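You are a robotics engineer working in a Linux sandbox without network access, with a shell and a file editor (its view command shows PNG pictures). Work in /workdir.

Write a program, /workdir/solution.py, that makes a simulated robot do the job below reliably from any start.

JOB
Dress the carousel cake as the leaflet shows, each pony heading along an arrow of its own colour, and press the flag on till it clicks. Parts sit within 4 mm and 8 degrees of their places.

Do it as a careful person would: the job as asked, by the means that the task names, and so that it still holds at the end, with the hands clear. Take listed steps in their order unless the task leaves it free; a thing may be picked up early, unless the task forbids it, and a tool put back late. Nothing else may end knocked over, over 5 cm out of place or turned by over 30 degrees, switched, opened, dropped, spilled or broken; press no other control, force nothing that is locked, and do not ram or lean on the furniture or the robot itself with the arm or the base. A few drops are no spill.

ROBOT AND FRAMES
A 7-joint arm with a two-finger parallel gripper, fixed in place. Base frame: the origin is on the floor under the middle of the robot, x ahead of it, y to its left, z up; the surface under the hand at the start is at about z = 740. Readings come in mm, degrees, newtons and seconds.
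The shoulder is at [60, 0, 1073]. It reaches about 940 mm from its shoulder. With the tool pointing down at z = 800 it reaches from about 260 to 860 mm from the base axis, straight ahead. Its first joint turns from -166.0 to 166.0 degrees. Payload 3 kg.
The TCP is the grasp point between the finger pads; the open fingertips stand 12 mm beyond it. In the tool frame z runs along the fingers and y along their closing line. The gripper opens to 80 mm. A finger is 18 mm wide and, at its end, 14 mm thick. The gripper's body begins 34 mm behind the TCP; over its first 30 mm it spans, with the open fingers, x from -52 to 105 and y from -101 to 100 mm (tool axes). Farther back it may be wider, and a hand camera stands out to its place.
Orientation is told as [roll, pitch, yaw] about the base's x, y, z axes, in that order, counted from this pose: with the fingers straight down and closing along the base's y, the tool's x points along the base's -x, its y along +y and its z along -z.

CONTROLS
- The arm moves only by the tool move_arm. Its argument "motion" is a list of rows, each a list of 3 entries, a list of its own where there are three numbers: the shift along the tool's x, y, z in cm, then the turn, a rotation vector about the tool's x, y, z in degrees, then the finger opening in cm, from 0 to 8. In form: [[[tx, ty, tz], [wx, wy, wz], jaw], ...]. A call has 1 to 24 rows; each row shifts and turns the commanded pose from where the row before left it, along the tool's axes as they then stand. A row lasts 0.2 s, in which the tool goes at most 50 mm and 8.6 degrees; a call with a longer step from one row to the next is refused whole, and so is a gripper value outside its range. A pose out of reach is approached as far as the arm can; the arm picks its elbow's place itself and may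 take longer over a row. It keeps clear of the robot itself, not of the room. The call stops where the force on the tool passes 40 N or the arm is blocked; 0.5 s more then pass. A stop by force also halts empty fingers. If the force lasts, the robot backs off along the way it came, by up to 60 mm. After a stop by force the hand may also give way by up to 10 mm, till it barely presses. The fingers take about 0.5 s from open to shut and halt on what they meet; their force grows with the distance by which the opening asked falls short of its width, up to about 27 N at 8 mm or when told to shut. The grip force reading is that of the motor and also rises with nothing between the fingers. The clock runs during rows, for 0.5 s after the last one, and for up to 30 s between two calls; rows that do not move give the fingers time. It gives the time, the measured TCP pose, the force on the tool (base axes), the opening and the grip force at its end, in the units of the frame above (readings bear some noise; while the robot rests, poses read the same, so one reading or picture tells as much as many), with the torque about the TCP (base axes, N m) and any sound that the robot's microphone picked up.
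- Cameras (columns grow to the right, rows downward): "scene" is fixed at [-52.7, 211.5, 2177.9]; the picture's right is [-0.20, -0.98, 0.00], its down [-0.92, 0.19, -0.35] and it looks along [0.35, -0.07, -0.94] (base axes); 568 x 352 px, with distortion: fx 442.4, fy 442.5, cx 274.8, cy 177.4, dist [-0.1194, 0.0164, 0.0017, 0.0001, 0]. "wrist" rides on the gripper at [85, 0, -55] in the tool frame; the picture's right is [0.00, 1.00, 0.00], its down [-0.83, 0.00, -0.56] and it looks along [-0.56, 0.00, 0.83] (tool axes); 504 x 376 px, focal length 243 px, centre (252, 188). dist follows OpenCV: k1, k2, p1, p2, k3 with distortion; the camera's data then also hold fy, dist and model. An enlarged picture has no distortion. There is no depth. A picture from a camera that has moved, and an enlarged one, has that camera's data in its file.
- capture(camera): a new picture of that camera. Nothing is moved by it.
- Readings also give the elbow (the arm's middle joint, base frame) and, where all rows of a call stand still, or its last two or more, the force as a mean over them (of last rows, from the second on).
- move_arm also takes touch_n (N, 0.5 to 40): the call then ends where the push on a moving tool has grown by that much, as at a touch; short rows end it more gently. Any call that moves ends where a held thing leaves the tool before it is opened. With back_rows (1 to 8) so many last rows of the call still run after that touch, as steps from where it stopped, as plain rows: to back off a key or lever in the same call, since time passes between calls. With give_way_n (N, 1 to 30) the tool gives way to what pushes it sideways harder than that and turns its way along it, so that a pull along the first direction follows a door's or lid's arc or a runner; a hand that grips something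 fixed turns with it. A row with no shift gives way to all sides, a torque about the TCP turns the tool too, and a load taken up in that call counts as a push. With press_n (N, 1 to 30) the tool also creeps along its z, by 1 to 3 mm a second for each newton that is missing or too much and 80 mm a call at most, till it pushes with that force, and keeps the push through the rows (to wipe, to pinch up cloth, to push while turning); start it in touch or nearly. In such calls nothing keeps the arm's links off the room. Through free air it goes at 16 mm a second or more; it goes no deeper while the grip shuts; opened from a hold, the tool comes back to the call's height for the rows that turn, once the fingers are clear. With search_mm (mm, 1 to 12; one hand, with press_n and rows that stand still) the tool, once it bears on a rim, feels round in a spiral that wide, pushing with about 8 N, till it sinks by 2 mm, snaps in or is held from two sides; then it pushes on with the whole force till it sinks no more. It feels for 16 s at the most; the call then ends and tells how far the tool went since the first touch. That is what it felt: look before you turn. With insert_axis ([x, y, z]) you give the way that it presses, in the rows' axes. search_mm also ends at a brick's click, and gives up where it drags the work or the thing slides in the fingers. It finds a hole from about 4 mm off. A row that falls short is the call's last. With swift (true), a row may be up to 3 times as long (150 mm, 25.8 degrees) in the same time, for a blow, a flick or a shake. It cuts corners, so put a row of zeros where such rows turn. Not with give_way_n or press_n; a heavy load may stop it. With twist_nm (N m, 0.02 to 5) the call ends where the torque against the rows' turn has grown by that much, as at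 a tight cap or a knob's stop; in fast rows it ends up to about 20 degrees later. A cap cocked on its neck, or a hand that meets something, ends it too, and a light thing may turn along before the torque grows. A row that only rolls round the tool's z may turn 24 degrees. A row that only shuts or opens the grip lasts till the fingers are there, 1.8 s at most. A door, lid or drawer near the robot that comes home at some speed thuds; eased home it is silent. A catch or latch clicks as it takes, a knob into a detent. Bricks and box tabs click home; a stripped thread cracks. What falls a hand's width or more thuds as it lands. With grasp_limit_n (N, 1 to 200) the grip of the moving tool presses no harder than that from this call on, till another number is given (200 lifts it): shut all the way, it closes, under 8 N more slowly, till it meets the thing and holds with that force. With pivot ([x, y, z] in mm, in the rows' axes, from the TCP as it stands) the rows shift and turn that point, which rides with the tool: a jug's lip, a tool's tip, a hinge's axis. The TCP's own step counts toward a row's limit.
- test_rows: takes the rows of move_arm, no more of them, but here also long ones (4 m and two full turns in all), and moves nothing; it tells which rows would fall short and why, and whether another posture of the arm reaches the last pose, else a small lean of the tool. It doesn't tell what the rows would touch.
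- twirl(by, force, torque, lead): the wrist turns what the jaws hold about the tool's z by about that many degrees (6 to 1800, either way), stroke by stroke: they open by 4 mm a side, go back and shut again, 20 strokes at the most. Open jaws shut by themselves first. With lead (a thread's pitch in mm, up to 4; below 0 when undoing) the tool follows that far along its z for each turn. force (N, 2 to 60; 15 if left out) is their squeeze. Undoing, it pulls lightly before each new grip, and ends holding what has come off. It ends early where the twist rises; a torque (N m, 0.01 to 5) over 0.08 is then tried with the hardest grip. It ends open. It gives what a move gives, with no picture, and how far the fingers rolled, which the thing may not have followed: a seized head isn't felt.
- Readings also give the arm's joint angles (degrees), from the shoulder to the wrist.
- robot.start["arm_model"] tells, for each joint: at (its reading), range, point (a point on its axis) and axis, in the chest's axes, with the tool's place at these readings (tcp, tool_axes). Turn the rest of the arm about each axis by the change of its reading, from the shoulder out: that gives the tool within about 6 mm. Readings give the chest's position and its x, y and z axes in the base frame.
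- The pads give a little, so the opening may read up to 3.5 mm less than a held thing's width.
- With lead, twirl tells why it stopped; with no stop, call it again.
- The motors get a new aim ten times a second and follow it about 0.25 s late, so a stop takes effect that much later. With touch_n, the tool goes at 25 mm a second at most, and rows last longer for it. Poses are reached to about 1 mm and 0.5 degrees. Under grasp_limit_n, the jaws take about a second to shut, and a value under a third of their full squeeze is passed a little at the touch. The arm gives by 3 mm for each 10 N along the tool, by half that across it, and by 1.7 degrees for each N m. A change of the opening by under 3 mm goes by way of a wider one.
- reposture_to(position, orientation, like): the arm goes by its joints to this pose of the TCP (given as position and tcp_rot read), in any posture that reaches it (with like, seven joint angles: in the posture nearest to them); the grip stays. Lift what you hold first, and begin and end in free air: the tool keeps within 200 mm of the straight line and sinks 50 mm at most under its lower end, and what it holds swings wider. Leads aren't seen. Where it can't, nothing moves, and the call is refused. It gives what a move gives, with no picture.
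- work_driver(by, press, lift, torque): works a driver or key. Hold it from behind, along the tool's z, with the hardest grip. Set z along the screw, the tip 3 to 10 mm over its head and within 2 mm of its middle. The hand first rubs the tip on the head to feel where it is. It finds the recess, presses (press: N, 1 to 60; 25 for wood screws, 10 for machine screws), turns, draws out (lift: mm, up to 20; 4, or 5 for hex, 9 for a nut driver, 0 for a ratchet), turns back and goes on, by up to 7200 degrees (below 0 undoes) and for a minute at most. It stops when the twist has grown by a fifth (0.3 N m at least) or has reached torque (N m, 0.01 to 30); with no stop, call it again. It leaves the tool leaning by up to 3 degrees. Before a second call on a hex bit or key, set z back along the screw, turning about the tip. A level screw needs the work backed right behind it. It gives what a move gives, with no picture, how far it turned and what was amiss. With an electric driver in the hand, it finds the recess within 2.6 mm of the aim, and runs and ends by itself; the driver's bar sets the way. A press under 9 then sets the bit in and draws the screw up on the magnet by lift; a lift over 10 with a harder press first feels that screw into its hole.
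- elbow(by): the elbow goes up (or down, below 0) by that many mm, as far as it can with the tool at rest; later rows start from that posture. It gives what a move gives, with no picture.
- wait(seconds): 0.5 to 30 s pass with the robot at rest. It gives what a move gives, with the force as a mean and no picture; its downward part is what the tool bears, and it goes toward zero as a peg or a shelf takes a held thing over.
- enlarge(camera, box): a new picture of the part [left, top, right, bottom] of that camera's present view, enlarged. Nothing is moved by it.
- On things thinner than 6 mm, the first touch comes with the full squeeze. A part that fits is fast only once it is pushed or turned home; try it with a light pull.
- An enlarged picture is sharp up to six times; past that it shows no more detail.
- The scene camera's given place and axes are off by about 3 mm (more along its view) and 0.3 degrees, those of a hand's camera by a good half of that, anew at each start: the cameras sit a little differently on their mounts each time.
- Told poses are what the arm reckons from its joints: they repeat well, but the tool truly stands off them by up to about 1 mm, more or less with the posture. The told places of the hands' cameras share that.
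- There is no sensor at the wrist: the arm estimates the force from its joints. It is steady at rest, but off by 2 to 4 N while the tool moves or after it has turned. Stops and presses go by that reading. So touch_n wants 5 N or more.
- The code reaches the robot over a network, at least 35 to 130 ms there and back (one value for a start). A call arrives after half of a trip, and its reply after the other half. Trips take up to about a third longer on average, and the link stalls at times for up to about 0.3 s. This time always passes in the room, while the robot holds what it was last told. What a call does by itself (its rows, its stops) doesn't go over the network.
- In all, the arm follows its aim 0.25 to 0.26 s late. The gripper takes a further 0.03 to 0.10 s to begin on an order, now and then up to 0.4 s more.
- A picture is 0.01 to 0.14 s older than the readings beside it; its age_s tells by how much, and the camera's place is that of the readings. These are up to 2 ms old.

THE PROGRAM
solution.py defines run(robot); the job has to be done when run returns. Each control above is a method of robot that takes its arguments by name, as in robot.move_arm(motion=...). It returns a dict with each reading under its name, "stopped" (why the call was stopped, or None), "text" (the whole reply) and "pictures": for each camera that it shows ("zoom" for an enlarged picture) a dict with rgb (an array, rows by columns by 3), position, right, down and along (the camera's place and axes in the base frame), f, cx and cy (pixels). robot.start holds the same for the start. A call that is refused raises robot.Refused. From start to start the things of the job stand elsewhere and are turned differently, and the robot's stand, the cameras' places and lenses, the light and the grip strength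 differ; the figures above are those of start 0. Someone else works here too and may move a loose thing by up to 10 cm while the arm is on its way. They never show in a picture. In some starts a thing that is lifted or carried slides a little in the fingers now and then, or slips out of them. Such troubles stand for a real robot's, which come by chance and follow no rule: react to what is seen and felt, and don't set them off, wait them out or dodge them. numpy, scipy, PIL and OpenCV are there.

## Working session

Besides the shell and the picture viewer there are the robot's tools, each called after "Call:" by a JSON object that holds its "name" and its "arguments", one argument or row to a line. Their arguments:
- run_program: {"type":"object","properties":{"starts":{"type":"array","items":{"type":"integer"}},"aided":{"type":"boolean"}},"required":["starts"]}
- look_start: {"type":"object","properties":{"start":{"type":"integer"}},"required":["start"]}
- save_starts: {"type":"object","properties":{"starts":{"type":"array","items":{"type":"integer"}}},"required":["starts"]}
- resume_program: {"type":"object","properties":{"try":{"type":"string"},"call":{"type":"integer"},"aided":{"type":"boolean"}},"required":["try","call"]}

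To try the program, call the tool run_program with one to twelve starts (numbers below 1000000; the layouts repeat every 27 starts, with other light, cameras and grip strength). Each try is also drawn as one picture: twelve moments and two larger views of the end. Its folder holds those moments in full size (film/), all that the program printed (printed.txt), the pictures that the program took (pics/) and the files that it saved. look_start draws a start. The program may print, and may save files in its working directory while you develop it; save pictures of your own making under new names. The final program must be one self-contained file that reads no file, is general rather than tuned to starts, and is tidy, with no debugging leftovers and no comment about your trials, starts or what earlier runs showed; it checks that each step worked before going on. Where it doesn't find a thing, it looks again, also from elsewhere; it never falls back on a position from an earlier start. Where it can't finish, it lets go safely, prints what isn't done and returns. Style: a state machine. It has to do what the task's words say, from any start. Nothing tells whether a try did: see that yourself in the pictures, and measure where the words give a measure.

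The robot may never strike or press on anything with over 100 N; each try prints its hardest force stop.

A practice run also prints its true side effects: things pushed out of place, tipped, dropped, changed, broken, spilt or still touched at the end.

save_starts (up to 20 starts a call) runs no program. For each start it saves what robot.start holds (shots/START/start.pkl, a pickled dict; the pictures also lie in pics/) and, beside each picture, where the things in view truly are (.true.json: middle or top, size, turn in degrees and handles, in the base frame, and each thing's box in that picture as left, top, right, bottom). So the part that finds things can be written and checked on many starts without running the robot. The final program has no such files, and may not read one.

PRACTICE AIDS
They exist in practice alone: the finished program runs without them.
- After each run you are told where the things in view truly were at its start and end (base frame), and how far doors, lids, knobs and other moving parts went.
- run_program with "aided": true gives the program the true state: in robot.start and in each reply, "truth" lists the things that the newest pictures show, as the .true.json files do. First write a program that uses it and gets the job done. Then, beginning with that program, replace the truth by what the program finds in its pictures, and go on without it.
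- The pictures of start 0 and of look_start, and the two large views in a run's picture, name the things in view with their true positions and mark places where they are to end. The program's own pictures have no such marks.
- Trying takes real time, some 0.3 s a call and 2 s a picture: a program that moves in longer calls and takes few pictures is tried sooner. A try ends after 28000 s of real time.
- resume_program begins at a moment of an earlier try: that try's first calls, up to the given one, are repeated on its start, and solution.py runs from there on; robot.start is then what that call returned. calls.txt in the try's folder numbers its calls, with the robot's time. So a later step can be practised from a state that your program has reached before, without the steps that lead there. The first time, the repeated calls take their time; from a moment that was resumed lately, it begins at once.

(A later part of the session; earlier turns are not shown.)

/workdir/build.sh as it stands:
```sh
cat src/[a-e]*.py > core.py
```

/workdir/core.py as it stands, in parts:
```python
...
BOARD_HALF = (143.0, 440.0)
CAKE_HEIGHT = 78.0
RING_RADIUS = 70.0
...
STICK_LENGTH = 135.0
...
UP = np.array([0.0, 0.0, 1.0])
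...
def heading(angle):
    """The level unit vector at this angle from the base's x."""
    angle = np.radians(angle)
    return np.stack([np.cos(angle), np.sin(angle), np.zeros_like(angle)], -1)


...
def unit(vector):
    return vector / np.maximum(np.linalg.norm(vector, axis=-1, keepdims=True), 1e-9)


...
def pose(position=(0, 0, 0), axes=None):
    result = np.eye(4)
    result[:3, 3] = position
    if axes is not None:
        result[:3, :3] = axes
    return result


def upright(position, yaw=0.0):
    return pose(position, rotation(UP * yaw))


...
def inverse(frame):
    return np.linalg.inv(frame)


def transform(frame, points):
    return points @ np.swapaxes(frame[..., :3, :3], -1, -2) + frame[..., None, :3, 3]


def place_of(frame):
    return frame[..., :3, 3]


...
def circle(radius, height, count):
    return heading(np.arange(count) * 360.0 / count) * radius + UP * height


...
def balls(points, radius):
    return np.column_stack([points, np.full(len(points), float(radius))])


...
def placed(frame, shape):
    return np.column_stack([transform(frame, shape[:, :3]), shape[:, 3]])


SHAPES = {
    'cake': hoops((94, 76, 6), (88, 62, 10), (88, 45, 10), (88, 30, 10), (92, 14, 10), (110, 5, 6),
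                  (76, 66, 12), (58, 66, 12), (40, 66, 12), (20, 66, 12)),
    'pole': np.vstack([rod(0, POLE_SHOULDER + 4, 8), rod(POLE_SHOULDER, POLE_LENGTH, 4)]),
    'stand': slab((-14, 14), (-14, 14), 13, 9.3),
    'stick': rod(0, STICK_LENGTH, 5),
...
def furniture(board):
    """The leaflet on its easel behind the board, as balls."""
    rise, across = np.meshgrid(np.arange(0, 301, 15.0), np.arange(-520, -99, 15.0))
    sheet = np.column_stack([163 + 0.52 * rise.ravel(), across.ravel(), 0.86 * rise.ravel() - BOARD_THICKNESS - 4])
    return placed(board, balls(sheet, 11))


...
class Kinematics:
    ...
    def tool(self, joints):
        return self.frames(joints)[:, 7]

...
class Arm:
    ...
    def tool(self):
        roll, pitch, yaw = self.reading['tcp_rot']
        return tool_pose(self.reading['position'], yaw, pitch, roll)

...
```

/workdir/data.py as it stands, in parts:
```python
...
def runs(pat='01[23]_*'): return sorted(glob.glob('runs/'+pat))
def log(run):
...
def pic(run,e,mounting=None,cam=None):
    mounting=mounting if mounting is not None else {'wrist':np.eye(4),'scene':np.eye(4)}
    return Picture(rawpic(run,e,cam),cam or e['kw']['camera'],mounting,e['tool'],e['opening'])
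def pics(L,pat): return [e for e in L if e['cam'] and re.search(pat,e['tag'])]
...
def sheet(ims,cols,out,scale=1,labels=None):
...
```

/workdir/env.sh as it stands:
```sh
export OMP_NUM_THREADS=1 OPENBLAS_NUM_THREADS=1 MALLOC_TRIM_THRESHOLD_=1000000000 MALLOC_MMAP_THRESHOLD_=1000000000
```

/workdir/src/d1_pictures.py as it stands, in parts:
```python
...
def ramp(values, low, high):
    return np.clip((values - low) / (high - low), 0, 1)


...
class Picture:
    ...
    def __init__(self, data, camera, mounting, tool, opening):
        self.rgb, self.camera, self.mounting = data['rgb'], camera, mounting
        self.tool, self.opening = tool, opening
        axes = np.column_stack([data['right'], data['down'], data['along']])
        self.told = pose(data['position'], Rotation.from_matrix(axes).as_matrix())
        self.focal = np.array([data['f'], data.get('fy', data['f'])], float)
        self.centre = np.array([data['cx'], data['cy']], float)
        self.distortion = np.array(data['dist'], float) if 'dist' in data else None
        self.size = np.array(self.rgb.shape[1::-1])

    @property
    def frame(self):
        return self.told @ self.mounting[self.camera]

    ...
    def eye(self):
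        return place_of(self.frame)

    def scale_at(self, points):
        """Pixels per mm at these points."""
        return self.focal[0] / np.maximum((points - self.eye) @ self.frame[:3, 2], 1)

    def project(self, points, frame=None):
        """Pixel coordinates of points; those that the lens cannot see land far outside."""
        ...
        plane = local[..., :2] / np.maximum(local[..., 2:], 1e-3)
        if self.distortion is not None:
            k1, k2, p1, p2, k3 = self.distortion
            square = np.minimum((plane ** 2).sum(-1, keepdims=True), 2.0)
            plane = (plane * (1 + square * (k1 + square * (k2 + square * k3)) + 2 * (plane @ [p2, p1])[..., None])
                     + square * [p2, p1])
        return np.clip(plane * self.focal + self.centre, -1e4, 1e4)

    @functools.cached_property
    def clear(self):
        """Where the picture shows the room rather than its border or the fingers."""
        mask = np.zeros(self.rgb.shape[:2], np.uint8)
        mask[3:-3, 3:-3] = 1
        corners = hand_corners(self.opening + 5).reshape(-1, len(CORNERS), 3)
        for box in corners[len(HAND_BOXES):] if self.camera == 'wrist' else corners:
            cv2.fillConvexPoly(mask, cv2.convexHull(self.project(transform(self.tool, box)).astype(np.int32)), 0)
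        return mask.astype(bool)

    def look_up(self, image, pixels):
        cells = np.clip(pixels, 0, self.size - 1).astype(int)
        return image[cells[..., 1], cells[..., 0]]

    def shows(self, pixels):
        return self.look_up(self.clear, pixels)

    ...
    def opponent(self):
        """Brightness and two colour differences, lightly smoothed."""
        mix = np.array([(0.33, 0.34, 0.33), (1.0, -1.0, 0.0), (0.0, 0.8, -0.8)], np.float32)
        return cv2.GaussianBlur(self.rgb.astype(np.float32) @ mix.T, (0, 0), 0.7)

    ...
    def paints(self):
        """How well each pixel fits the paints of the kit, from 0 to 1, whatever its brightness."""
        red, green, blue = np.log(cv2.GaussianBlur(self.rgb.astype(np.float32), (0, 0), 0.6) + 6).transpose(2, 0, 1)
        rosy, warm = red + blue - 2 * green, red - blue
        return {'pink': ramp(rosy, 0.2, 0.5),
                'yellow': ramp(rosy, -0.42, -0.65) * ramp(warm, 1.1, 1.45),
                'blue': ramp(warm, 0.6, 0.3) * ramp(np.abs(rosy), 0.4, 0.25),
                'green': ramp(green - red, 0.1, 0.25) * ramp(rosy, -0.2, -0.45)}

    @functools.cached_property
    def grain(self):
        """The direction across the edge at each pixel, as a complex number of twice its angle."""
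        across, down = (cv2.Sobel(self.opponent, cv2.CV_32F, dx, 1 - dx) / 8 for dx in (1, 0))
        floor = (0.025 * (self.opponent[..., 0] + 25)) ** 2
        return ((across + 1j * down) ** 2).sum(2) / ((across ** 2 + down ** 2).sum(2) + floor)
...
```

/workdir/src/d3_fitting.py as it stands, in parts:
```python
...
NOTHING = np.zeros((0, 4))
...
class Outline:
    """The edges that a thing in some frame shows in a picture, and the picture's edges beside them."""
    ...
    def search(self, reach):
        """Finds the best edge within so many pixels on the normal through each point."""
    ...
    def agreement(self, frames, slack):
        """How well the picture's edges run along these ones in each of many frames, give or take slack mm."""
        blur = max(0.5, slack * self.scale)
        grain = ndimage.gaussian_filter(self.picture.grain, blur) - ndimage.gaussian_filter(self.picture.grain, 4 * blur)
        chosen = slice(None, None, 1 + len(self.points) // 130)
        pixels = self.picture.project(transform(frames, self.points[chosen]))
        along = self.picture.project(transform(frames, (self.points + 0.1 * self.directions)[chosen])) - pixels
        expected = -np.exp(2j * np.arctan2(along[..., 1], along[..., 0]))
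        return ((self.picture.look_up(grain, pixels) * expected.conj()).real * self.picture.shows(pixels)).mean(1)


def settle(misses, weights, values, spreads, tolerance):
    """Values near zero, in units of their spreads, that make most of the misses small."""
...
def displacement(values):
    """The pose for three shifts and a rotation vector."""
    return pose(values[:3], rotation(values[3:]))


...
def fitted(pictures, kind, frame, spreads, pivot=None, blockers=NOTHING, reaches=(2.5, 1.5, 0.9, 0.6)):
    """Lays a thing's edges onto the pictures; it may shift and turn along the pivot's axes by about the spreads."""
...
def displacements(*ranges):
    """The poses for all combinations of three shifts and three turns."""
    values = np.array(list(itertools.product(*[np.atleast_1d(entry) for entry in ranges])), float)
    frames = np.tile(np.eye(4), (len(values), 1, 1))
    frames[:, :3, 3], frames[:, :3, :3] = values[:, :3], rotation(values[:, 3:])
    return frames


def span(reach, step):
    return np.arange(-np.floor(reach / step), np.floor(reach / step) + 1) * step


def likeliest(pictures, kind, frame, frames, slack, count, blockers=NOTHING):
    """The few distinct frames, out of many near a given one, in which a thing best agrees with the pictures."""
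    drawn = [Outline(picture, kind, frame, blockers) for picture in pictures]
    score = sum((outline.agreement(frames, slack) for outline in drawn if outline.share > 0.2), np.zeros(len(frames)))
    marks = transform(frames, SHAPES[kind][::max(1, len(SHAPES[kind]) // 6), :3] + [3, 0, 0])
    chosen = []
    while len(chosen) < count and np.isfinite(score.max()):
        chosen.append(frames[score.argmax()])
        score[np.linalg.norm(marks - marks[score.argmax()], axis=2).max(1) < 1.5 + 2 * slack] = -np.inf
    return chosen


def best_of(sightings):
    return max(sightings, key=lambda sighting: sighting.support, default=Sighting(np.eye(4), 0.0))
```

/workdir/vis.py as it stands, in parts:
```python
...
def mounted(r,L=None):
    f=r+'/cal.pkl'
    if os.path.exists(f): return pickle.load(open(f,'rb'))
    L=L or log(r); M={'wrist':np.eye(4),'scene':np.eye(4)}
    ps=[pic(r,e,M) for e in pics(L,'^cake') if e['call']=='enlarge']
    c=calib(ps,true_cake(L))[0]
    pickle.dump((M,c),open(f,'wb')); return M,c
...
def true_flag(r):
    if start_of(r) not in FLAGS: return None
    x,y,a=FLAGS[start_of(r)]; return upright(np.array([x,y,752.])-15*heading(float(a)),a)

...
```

View /workdir/pics/sv.png

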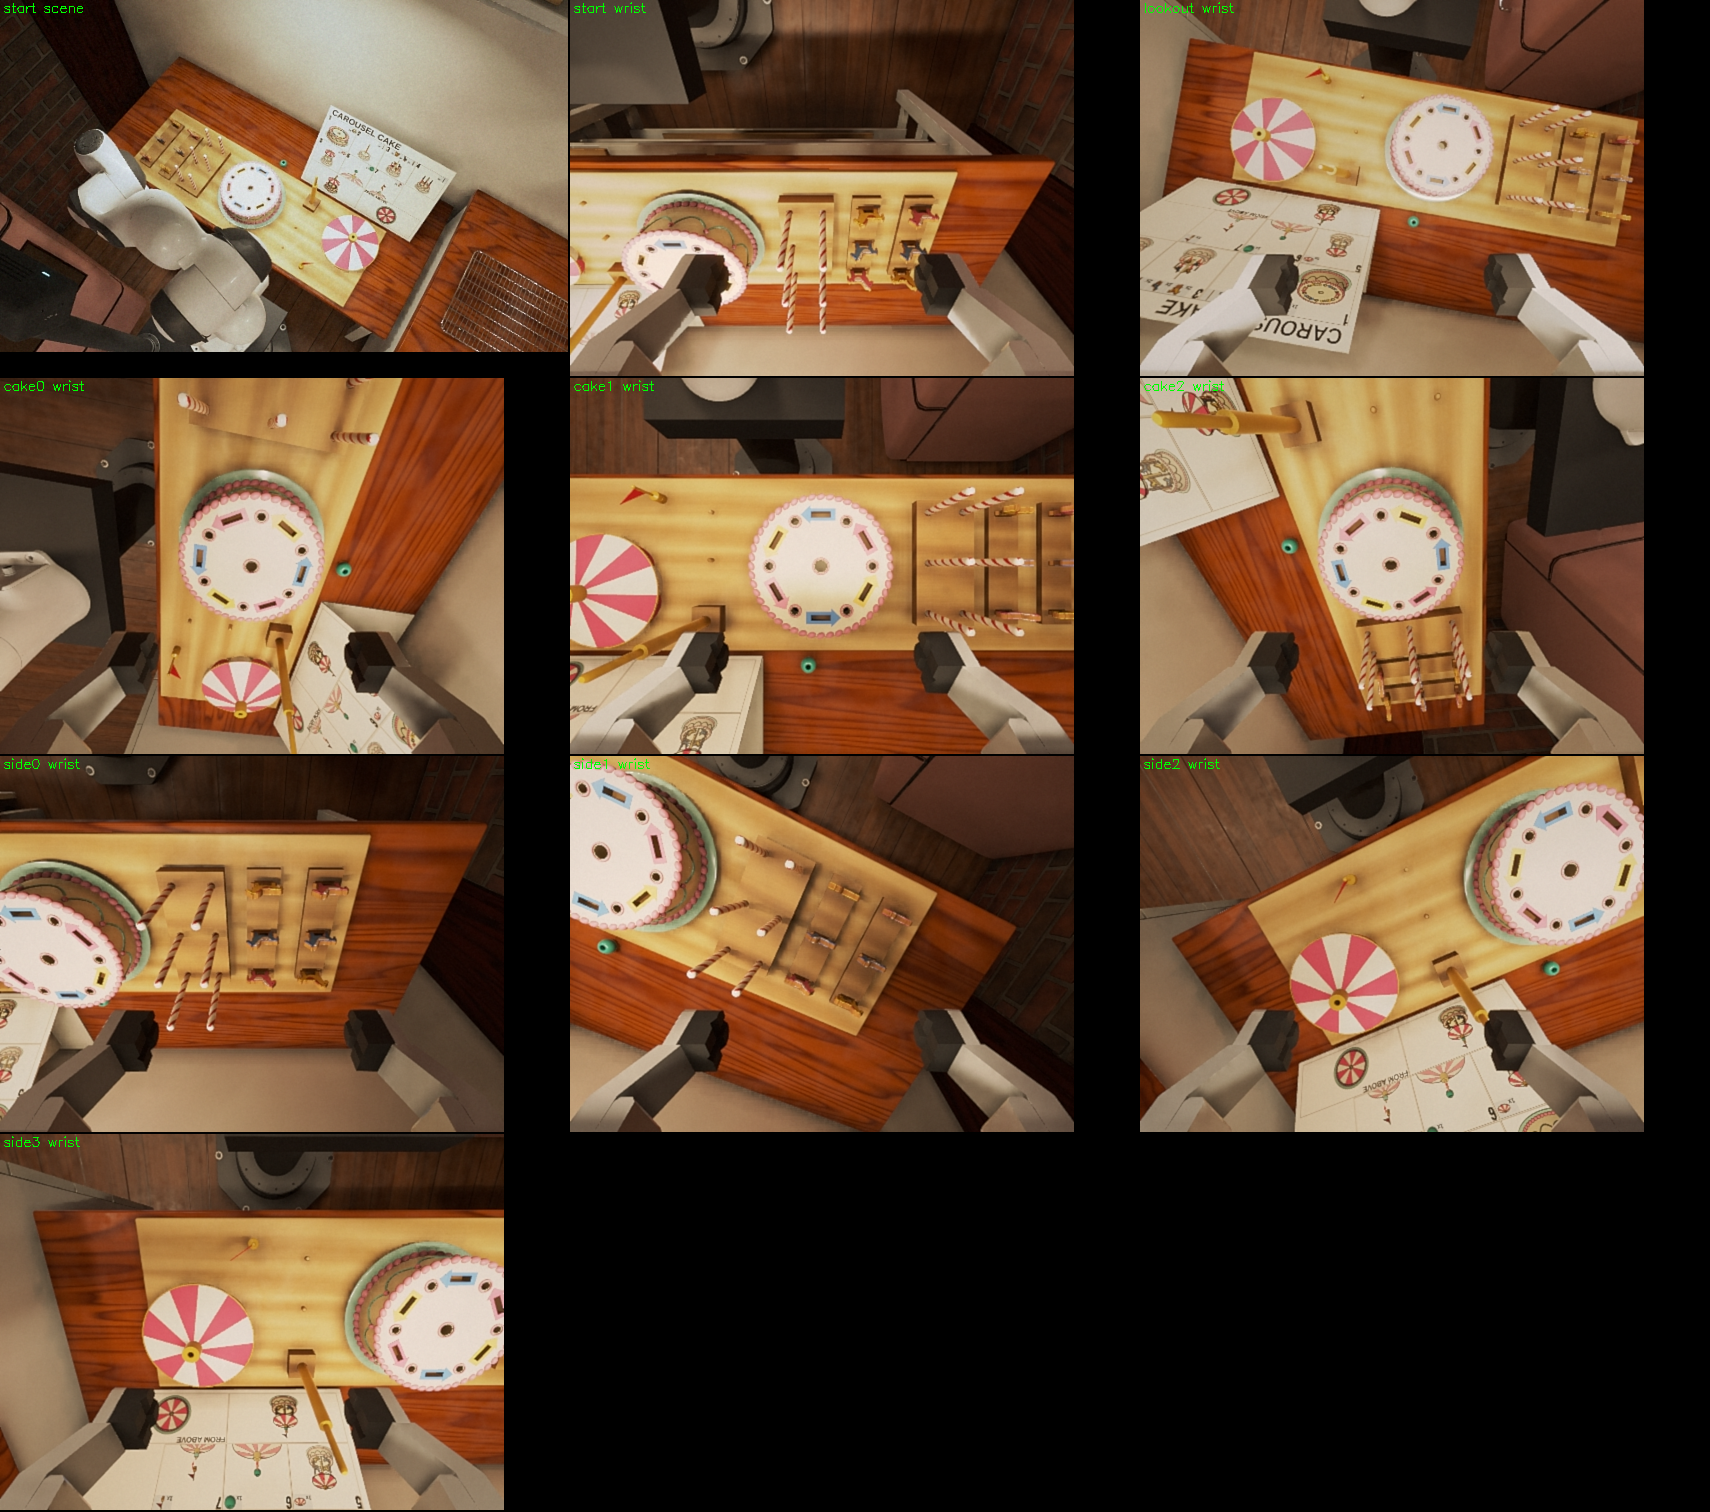

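```bash
cd /workdir; . ./env.sh; python - <<'E'
import re
p='src/d1_pictures.py'; s=open(p).read()
s=s.replace('''        self.size = np.array(self.rgb.shape[1::-1])
''','''        self.size = np.array(self.rgb.shape[1::-1])
        self.grains = {}
''')
s=s.replace('''    @functools.cached_property
    def grain(self):
        """The direction across the edge at each pixel, as a complex number of twice its angle."""
        across, down = (cv2.Sobel(self.opponent, cv2.CV_32F, dx, 1 - dx) / 8 for dx in (1, 0))
        floor = (0.025 * (self.opponent[..., 0] + 25)) ** 2
        return ((across + 1j * down) ** 2).sum(2) / ((across ** 2 + down ** 2).sum(2) + floor)
''','''    def grain(self, blur):
        """The direction across the edges near each pixel, as a complex number of twice its angle."""
        blur = 1.25 ** round(np.log(max(blur, 0.5)) / np.log(1.25))
        if blur not in self.grains:
            across, down = (cv2.Sobel(self.opponent, cv2.CV_32F, dx, 1 - dx) / 8 for dx in (1, 0))
            energy = (across ** 2 + down ** 2).sum(2) + (0.025 * (self.opponent[..., 0] + 25)) ** 2
            field = np.dstack([(across ** 2 - down ** 2).sum(2) / energy, 2 * (across * down).sum(2) / energy])
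            field = cv2.GaussianBlur(field, (0, 0), blur) - cv2.GaussianBlur(field, (0, 0), 4 * blur)
            self.grains[blur] = field[..., 0] + 1j * field[..., 1]
        return self.grains[blur]
''')
open(p,'w').write(s)
p='src/d3_fitting.py'; s=open(p).read()
s=s.replace('''        blur = max(0.5, slack * self.scale)
        grain = ndimage.gaussian_filter(self.picture.grain, blur) - ndimage.gaussian_filter(self.picture.grain, 4 * blur)
''','''        grain = self.picture.grain(slack * self.scale)
''')
old=s[s.index('def likeliest'):s.index('def best_of')]
new='''def likeliest(pictures, kind, starts, moves, slack, count, blockers=NOTHING):
    """The few distinct frames, out of all moves from all starts, in which a thing best agrees with the pictures."""
    frames, score = np.array(starts)[:, None] @ moves, np.zeros((len(starts), len(moves)))
    for (index, start), picture in itertools.product(enumerate(starts), pictures):
        outline = Outline(picture, kind, start, blockers)
        if outline.share > 0.2:
            score[index] += outline.agreement(frames[index], slack)
    frames, score = frames.reshape(-1, 4, 4), score.ravel()
    marks = transform(frames, SHAPES[kind][::max(1, len(SHAPES[kind]) // 6), :3] + [3, 0, 0])
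    chosen = []
    while len(chosen) < count and np.isfinite(score.max()):
        chosen.append(frames[score.argmax()])
        score[np.linalg.norm(marks - marks[score.argmax()], axis=2).max(1) < 1.5 + 2 * slack] = -np.inf
    return chosen


'''
s=s.replace(old,new)
open(p,'w').write(s)
E
cat > src/d4_measuring.py <<'E'


# ----------------------------------------------------------------------------------------------
# Measuring a thing whose place is roughly known
# ----------------------------------------------------------------------------------------------
# How far each kind may be turned about its own axis unnoticed, and the step in which to search for that.
SPIN_SEARCH = {'cake': (4, 1), 'pole': (0, 1), 'stick': (90, 12), 'pony': (4, 2), 'canopy': (15, 1.5), 'bead': (0, 1),
               'flag': (18, 3)}
SLIDE_EVIDENCE = 0.06


def measure_standing(pictures, kind, frame, reach=4.0, lean=0.0, blockers=NOTHING):
    """Finds a thing within reach of where it is thought to stand."""
    spin, step = SPIN_SEARCH[kind]
    slack = max(0.5, reach / 8)
    shifts = span(reach, 1.6 * slack)
    moves = displacements(shifts, shifts, 0, 0, 0, span(spin, step))
    spreads = (2, 2, 0.5, lean, lean, spin / 3)
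    return best_of(fitted(pictures, kind, start, spreads, start, blockers, (1.5 + slack, 1.2, 0.8, 0.6))
                   for start in likeliest(pictures, kind, [frame], moves, slack, 4, blockers))


def measure_held(picture, kind, frame):
    """Finds the part between the fingers, where it may have slid and tipped in the plane of the pads."""
    axis = frame[:3, 2]
    across = unit(np.cross(picture.tool[:3, 1], axis))
    height = (place_of(picture.tool) - place_of(frame)) @ axis
    pivot = inverse(frame) @ pose(place_of(frame) + axis * height, np.column_stack([across, np.cross(axis, across), axis]))
    tilt, spin = {'bead': (30, 0), 'flag': (12, 18), 'canopy': (8, 14)}.get(kind, (12, 0))

    def guesses(start, slack, count, *ranges):
        return likeliest([picture], kind, [start], pivot @ displacements(*ranges) @ inverse(pivot), slack, count)

    def settled(start, spreads):
        return fitted([picture], kind, start, spreads, start @ pivot, reaches=(0.9, 0.6, 0.4))

    tight, loose = (0.5, 1, 0.4, 0.5, 0.15, 1), (1.5, 1, 1.5, 0.5, tilt / 8, 2)
    still = best_of(settled(start, tight) for start in guesses(
        frame, 0.3, 4, span(1.6, 0.4), span(2.4, 0.3), span(1, 0.5), 0, 0, span(spin, 2)))
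    rough = guesses(still.frame, 0.7, 8, span(6, 1), span(1, 1), np.arange(-32, 4, 1.2), 0, span(tilt, tilt / 8), 0)
    fine = (span(1.2, 0.4), span(0.8, 0.4), span(1.5, 0.5), 0, span(tilt / 6, tilt / 12), span(spin / 2, 2))
    slid = best_of(settled(start, loose) for guess in rough + [still.frame] for start in guesses(guess, 0.3, 2, *fine))
    return slid if slid.support > still.support + SLIDE_EVIDENCE else still


def calibrate(pictures, cake):
    """Fits the cake's frame and the hand camera's mounting to views from several sides; returns the frame."""
    mounting, values = pictures[0].mounting, np.zeros(10)
    spreads = np.array([5, 5, 0.6, 3, 1, 1, 2.5, 0.12, 0.12, 0.12])

    def misses(by):
        return np.concatenate([outline.misses(cake @ upright(by[:3], by[3]), outline.picture.told @ displacement(by[4:]))
                               for outline in outlines])

    mounting['wrist'] = np.eye(4)
    for reach in (8, 6, 4, 3, 2, 2):
        outlines = [Outline(picture, 'cake', cake @ upright(values[:3], values[3])).search(reach) for picture in pictures]
        weights = 0.05 * np.concatenate([outline.strength for outline in outlines])
        values = settle(misses, weights, values, spreads, reach / 3)
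        mounting['wrist'] = displacement(values[4:])
    return cake @ upright(values[:3], values[3])
E
sh build.sh; cat > pv.py <<'E'
from vis import *
import sys
ims=[]
for r,tag,call in [x.split(',') for x in sys.argv[1:]]:
    r=glob.glob(f'runs/01[23]_start{r}')[0]; L=log(r); e=[e for e in pics(L,tag) if e['call']==call][0]; P=pic(r,e)
    ims+=[P.rgb,(np.dstack([P.paints['pink'],P.paints['yellow'],P.paints['blue']])*255*(1-P.paints['green'][...,None])+P.paints['green'][...,None]*[0,255,255]).astype(np.uint8)]
sheet(ims,4,'pics/pv.png')
E
python pv.py 1,side0,enlarge 3,side1,enlarge 10,side0,enlarge 14,side2,enlarge 18,side0,capture 25,side3,capture 6,lookout,capture 19,lookout,capture
```

```text
(no output)
```

View /workdir/pics/pv.png

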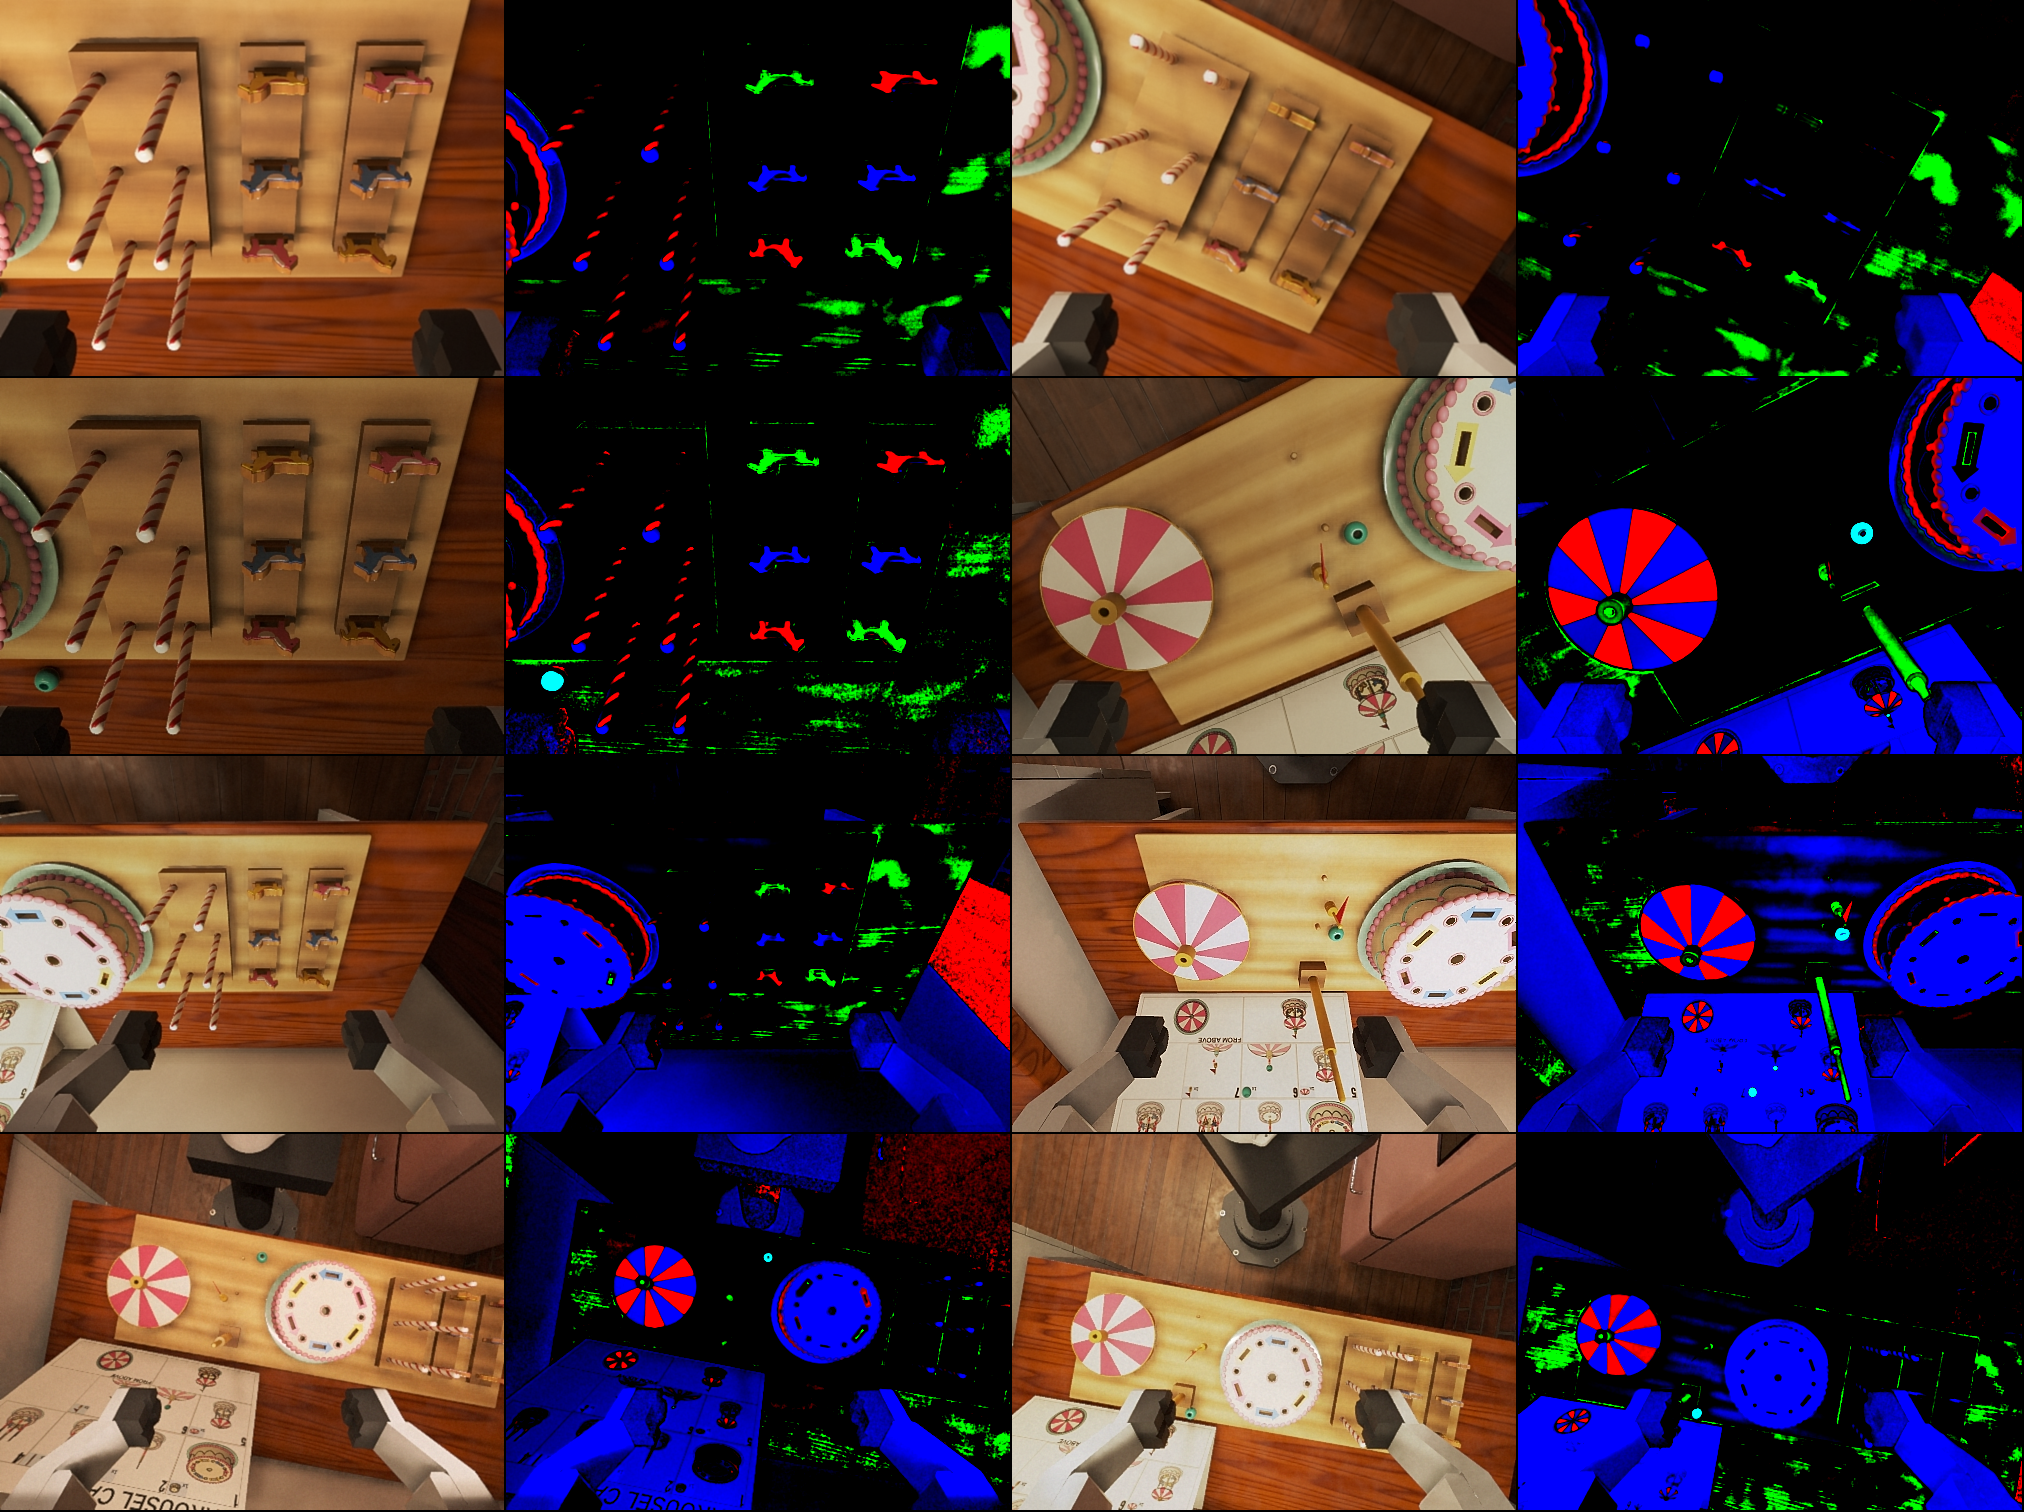

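```bash
cd /workdir; . ./env.sh; python - <<'E'
p='src/d1_pictures.py'; s=open(p).read()
old=s[s.index("        rosy, warm ="):s.index("    def grain")]
new='''        rosy, warm = red + blue - 2 * green, red - blue
        relief = green - cv2.GaussianBlur(green, (0, 0), 0.025 * self.focal[0])
        cool = ramp(warm, 0.6, 0.3) * ramp(np.abs(rosy), 0.4, 0.25)
        return {'pink': ramp(rosy, 0.2, 0.5),
                'yellow': ramp(rosy, -0.42, -0.65) * ramp(warm, 1.1, 1.45),
                'blue': cool,
                'white': cool * ramp(relief, -0.2, -0.05),
                'green': ramp(green - red, 0.1, 0.25) * ramp(rosy, -0.2, -0.45),
                'dark': ramp(relief, -0.1, -0.3)}

'''
s=s.replace(old,new)
open(p,'w').write(s)
E
cat > src/d5_finding.py <<'E'


# ----------------------------------------------------------------------------------------------
# Finding things anywhere on the table
# ----------------------------------------------------------------------------------------------
def on_axis(*heights):
    return np.outer(heights, UP)


# Paints that give a standing thing away however it is turned: (points, paint, blur in mm, share that is enough).
CUES = {
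    'cake': [(np.vstack([circle(48, CAKE_HEIGHT, 12), circle(88, CAKE_HEIGHT, 12)]), 'white', 2, 0.9),
             (circle(RING_RADIUS, CAKE_HEIGHT, 25), 'dark', 2, 0.5), (on_axis(CAKE_HEIGHT), 'dark', 4, 0.3)],
    'canopy': [(np.vstack([circle(radius, height, 11) for radius, height in ((35, 40), (82, 18))]), paint, 4, 0.5)
               for paint in ('pink', 'blue')] + [(on_axis(55, 62, 70), 'yellow', 5, 0.3)],
    'pole': [(on_axis(*range(40, 161, 15)), 'yellow', 4, 0.8)],
    'stick': [(on_axis(STICK_LENGTH - 1), 'white', 2.5, 0.7), (on_axis(*range(60, 125, 8)), 'pink', 3, 0.1)],
    'bead': [(on_axis(11), 'green', 6, 0.7)],
    'flag': [(on_axis(6, 16), 'yellow', 4, 0.5), (circle(13, 48, 8), 'pink', 5, 0.1)],
    **{f'{colour} pony': [(on_axis(33), colour, 9, 0.35)] for colour in ('pink', 'yellow', 'blue')},
}
SYMMETRY = {'cake': 60, 'canopy': 30, 'pole': 1, 'stick': 180, 'bead': 1, 'flag': 360, 'pony': 360}


def uncovered(picture, shapes):
    """Where a picture shows neither the hand nor one of these balls."""
    mask = picture.clear.astype(np.uint8)
    for pixel, radius in zip(picture.project(shapes[:, :3]), shapes[:, 3] * picture.scale_at(shapes[:, :3])):
        cv2.circle(mask, (int(pixel[0]), int(pixel[1])), int(min(radius, 200)) + 1, 0, -1)
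    return mask.astype(bool)


def votes(pictures, cues, spots, known):
    """How well the paints in the pictures fit a thing standing on each of the spots."""
    total = np.zeros((len(cues), len(spots)))
    views = np.zeros_like(total)
    for picture in pictures:
        free = uncovered(picture, known)
        scale = np.median(picture.scale_at(spots[picture.shows(picture.project(spots))][::20], )) if True else 1
        if not np.isfinite(scale):
            continue
        for index, (points, paint, blur, enough) in enumerate(cues):
            pixels = picture.project(spots[:, None] + points)
            seen = picture.look_up(free, pixels)
            found = picture.look_up(cv2.GaussianBlur(picture.paints[paint] * free, (0, 0), blur * scale), pixels)
            usable = seen.mean(1) > 0.6
            total[index] += usable * np.tanh((found * seen).sum(1) / np.maximum(seen.sum(1), 1) / enough)
            views[index] += usable
    return (total / (views + 0.7)).prod(0) ** (1 / len(cues))


def peaks(spots, score, apart, count):
    score, chosen = score.copy(), []
    while len(chosen) < count and score.max() > 0.06:
        chosen.append((spots[score.argmax()], score.max()))
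        score[np.linalg.norm(spots[:, :2] - chosen[-1][0][:2], axis=1) < apart] = 0
    return chosen
E
sh build.sh; cat > ev_find.py <<'E'
from vis import *
import sys,time,warnings
warnings.simplefilter('ignore')
def truths(L,r):
    T={}
    for e in L:
        if ':' in e['tag']: break
        for t in e['reply'].get('truth',[]):
            k=[k for k in ('pony','stick','pole','canopy','bead','flag') if k in t['name']]
            if not k: continue
            p=np.array([t['centre'][0],t['centre'][1],t['foot_top_z'][0]],float)
            if k[0]=='flag': p-=15*heading(float(t['yaw']))
            name=(t['name'].split()[0]+' pony') if k[0]=='pony' else k[0]
            if not any(np.linalg.norm(place_of(f)-p)<10 for f in T.get(name,[])): T.setdefault(name,[]).append(upright(p,t['yaw']))
    if 'flag' not in T and true_flag(r) is not None: T['flag']=[true_flag(r)]
    return T
if __name__=='__main__':
  for r in runs():
    L=log(r); M,c=mounted(r,L); T=truths(L,r); t0=time.time()
    P=pic(r,pics(L,'lookout')[0])
    g=np.array([(x,y,752.) for x in range(150,760,4) for y in range(-600,700,4)])
    pk=peaks(g,votes([P],CUES['cake'],g,NOTHING),40,3)
    print(r,'cake',[(round(np.linalg.norm(p-place_of(c))),round(s,2)) for p,s in pk],round(time.time()-t0,1))
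    board=c@pose((-3,0,0))
    loc=np.array([(x,y,0.) for x in range(-160,250,3) for y in range(-470,460,3)]); loc[(np.abs(loc[:,:2])>BOARD_HALF).any(1),2]=-12
    g=transform(board,loc); known=np.vstack([placed(c,SHAPES['cake']),furniture(board)])
    g=g[np.linalg.norm(g-place_of(c),axis=1)>115]
    ps=[pic(r,e,M) for e in pics(L,'^(side|cake)') if e['tag'][0]=='s' or e['call']=='capture']
    for k in list(CUES)[1:]:
        t0=time.time(); n=len(T.get(k,[0]))
        pk=peaks(g,votes(ps,CUES[k],g,known),60 if k=='canopy' else 30 if 'pony' in k else 18,n+2)
        print('   ',k.ljust(12),' '.join(f"{min([np.linalg.norm((p-place_of(f))[:2]) for f in T.get(k,[])],default=-1):.0f}/{s:.2f}"+(' |' if i==n-1 else '') for i,(p,s) in enumerate(pk)),' t',round(time.time()-t0,1))
        if k=='canopy': known=np.vstack([known,placed(T[k][0],SHAPES[k])])
E
python ev_find.py
```

```text
runs/012_start2 cake [(2, np.float64(0.49)), (272, np.float64(0.39)), (314, np.float64(0.39))] 2.2
    canopy       4/0.68 | 71/0.46 82/0.25  t 2.8
    pole         4/0.45 | 272/0.37 40/0.35  t 0.8
    stick        4/0.59 2/0.58 3/0.57 4/0.57 1/0.53 2/0.47 | 524/0.44 509/0.39  t 0.8
    bead         4/0.69 | 15/0.18 17/0.11  t 0.2
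    flag         2/0.46 | 579/0.30 411/0.22  t 0.7
    pink pony    676/0.50 8/0.44 | 11/0.31 591/0.31  t 0.2
    yellow pony  514/0.68 104/0.68 | 152/0.64 124/0.64  t 0.2
    blue pony    474/0.68 622/0.57 | 573/0.56 785/0.53  t 0.2
runs/013_start1 cake [(3, np.float64(0.47)), (346, np.float64(0.44)), (280, np.float64(0.41))] 0.8
    canopy       3/0.67 | 114/0.29 117/0.29  t 2.7
    pole         3/0.44 | 267/0.33 291/0.32  t 0.6
    stick        3/0.49 3/0.48 2/0.47 3/0.47 484/0.47 2/0.41 | 2/0.36 230/0.31  t 0.7
    bead         5/0.68 | 14/0.40 16/0.15  t 0.2
    flag         5/0.35 | 23/0.21 206/0.15  t 0.7
    pink pony    623/0.44 9/0.41 | 9/0.31 617/0.31  t 0.2
    yellow pony  96/0.69 154/0.68 | 107/0.63 125/0.60  t 0.2
    blue pony    465/0.72 445/0.69 | 631/0.55 9/0.54  t 0.2
runs/013_start10 cake [(1, np.float64(0.49)), (441, np.float64(0.4)), (267, np.float64(0.39))] 0.4
    canopy       7/0.68 | 80/0.44 78/0.28  t 2.7
    pole         2/0.64 | 19/0.43 38/0.41  t 0.7
    stick        2/0.56 1/0.55 2/0.55 2/0.53 1/0.45 2/0.44 | 518/0.44 274/0.39  t 0.7
    bead         1/0.75 | 19/0.21 18/0.21  t 0.2
    flag         6/0.67 | 13/0.36 25/0.35  t 0.9
    pink pony    674/0.50 451/0.41 | 8/0.41 9/0.30  t 0.2
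    yellow pony  510/0.76 409/0.71 | 104/0.66 155/0.64  t 0.2
    blue pony    466/0.65 442/0.61 | 676/0.50 784/0.49  t 0.2
runs/013_start14 cake [(1, np.float64(0.48)), (380, np.float64(0.45)), (312, np.float64(0.42))] 0.6
    canopy       0/0.68 | 76/0.44 63/0.31  t 3.0
    pole         3/0.56 | 17/0.40 22/0.38  t 0.6
    stick        2/0.54 2/0.54 1/0.50 3/0.49 1/0.46 551/0.46 | 2/0.40 533/0.39  t 0.7
    bead         4/0.69 | 15/0.29 16/0.18  t 0.2
    flag         -1/0.54 | -1/0.30 -1/0.22  t 0.7
    pink pony    706/0.49 7/0.37 | 9/0.29 734/0.27  t 0.2
    yellow pony  106/0.73 513/0.71 | 94/0.70 124/0.70  t 0.2
    blue pony    468/0.76 450/0.73 | 706/0.52 784/0.51  t 0.3
runs/013_start15 cake [(1, np.float64(0.5)), (339, np.float64(0.41)), (271, np.float64(0.4))] 0.5
    canopy       1/0.67 | 71/0.47 88/0.33  t 2.6
    pole         1/0.63 | 38/0.44 18/0.41  t 0.6
    stick        2/0.52 3/0.50 1/0.47 1/0.46 2/0.39 1/0.39 | 505/0.36 509/0.33  t 0.7
    bead         3/0.69 | 16/0.28 16/0.13  t 0.2
    flag         5/0.31 | 433/0.23 448/0.21  t 0.7
    pink pony    674/0.43 9/0.42 | 10/0.29 596/0.28  t 0.2
    yellow pony  510/0.77 93/0.74 | 104/0.68 157/0.68  t 0.2
    blue pony    464/0.59 10/0.51 | 444/0.51 0/0.51  t 0.2
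runs/013_start18 cake [(2, np.float64(0.5)), (455, np.float64(0.42)), (336, np.float64(0.39))] 0.4
    canopy       4/0.69 | 116/0.35 92/0.32  t 2.6
    pole         0/0.56 | 268/0.36 287/0.35  t 0.6
    stick        1/0.62 2/0.59 3/0.56 3/0.55 2/0.54 1/0.52 | 493/0.40 479/0.34  t 0.7
    bead         2/0.74 | 18/0.12 18/0.11  t 0.2
    flag         4/0.37 | 570/0.25 581/0.23  t 0.7
    pink pony    623/0.46 9/0.46 | 9/0.44 544/0.28  t 0.2
    yellow pony  96/0.75 125/0.71 | 517/0.71 143/0.69  t 0.2
    blue pony    464/0.72 444/0.67 | 6/0.65 5/0.62  t 0.2
runs/013_start19 cake [(2, np.float64(0.49)), (435, np.float64(0.37)), (320, np.float64(0.37))] 0.4
    canopy       2/0.69 | 71/0.41 79/0.31  t 2.7
    pole         2/0.65 | 26/0.46 284/0.41  t 0.6
    stick        2/0.65 2/0.65 1/0.60 3/0.60 2/0.58 1/0.56 | 515/0.45 505/0.38  t 0.7
    bead         2/0.64 | 19/0.25 16/0.18  t 0.2
    flag         -1/0.56 | -1/0.27 -1/0.25  t 0.7
    pink pony    655/0.45 9/0.45 | 7/0.45 467/0.26  t 0.2
    yellow pony  511/0.79 98/0.75 | 752/0.73 143/0.70  t 0.2
    blue pony    467/0.72 6/0.71 | 442/0.69 3/0.65  t 0.2
runs/013_start20 cake [(3, np.float64(0.47)), (259, np.float64(0.41)), (395, np.float64(0.4))] 0.4
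    canopy       1/0.71 | 93/0.39 65/0.30  t 3.1
    pole         1/0.50 | 259/0.42 275/0.38  t 0.6
    stick        3/0.53 3/0.47 3/0.47 506/0.47 4/0.46 489/0.40 | 2/0.39 486/0.39  t 0.7
    bead         2/0.74 | 18/0.16 17/0.15  t 0.3
    flag         3/0.52 | 471/0.19 21/0.19  t 0.7
    pink pony    650/0.48 8/0.40 | 10/0.29 22/0.25  t 0.2
    yellow pony  107/0.73 515/0.73 | 91/0.70 128/0.69  t 0.2
    blue pony    467/0.71 447/0.68 | 578/0.60 785/0.59  t 0.2
runs/013_start21 cake [(4, np.float64(0.49)), (424, np.float64(0.4)), (395, np.float64(0.38))] 0.4
    canopy       1/0.66 | 63/0.40 81/0.23  t 3.1
    pole         3/0.60 | 17/0.36 44/0.34  t 0.7
    stick        1/0.78 1/0.76 2/0.74 1/0.68 2/0.66 1/0.64 | 523/0.35 541/0.31  t 0.7
    bead         4/0.71 | 15/0.24 16/0.21  t 0.2
    flag         5/0.52 | 16/0.33 491/0.31  t 0.9
    pink pony    702/0.48 12/0.46 | 19/0.38 624/0.32  t 0.3
    yellow pony  510/0.74 151/0.67 | 105/0.67 125/0.65  t 0.2
    blue pony    467/0.65 447/0.61 | 784/0.44 6/0.43  t 0.2
runs/013_start25 cake [(2, np.float64(0.48)), (237, np.float64(0.43)), (361, np.float64(0.42))] 0.4
    canopy       2/0.68 | 74/0.45 72/0.29  t 2.6
    pole         2/0.48 | 18/0.32 648/0.26  t 0.6
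    stick        1/0.78 1/0.78 2/0.77 1/0.68 2/0.68 0/0.67 | 507/0.50 531/0.42  t 0.7
    bead         5/0.68 | 13/0.36 18/0.14  t 0.2
    flag         2/0.61 | 613/0.27 17/0.24  t 0.7
    pink pony    677/0.46 12/0.45 | 19/0.38 479/0.33  t 0.2
    yellow pony  152/0.67 97/0.65 | 104/0.63 511/0.61  t 0.2
    blue pony    467/0.75 449/0.73 | 6/0.51 440/0.51  t 0.2
runs/013_start3 cake [(4, np.float64(0.48)), (390, np.float64(0.41)), (254, np.float64(0.4))] 0.4
    canopy       3/0.71 | 80/0.41 83/0.26  t 2.6
    pole         0/0.63 | 36/0.44 268/0.43  t 0.6
    stick        496/0.53 499/0.46 515/0.46 3/0.45 2/0.42 2/0.40 | 3/0.40 1/0.33  t 0.7
    bead         1/0.67 | 20/0.27 17/0.14  t 0.2
    flag         4/0.25 | 450/0.19 397/0.17  t 0.7
    pink pony    648/0.42 12/0.40 | 567/0.29 9/0.27  t 0.2
    yellow pony  512/0.78 93/0.74 | 109/0.73 767/0.72  t 0.2
    blue pony    452/0.69 479/0.65 | 574/0.57 784/0.56  t 0.2
runs/013_start4 cake [(1, np.float64(0.49)), (380, np.float64(0.39)), (313, np.float64(0.37))] 0.4
    canopy       0/0.67 | 66/0.43 74/0.27  t 3.0
    pole         1/0.64 | 25/0.41 20/0.38  t 0.6
    stick        1/0.65 2/0.62 2/0.59 2/0.59 3/0.55 2/0.51 | 528/0.42 532/0.38  t 0.7
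    bead         3/0.75 | 16/0.27 16/0.22  t 0.2
    flag         -1/0.67 | -1/0.40 -1/0.37  t 0.9
    pink pony    698/0.46 12/0.42 | 317/0.41 18/0.33  t 0.2
    yellow pony  510/0.76 105/0.68 | 152/0.67 376/0.67  t 0.2
    blue pony    442/0.79 427/0.76 | 472/0.67 422/0.66  t 0.2
runs/013_start6 cake [(3, np.float64(0.5)), (325, np.float64(0.39)), (353, np.float64(0.38))] 0.4
    canopy       5/0.68 | 70/0.44 81/0.29  t 2.6
    pole         3/0.39 | 19/0.27 100/0.25  t 0.6
    stick        3/0.61 1/0.57 1/0.56 2/0.56 1/0.48 1/0.46 | 520/0.35 502/0.34  t 0.7
    bead         2/0.72 | 17/0.17 16/0.11  t 0.2
    flag         3/0.48 | 356/0.26 15/0.22  t 0.7
    pink pony    672/0.48 12/0.43 | 18/0.32 9/0.32  t 0.2
    yellow pony  157/0.65 105/0.64 | 130/0.62 774/0.58  t 0.2
    blue pony    467/0.58 442/0.54 | 675/0.45 9/0.41  t 0.2
```

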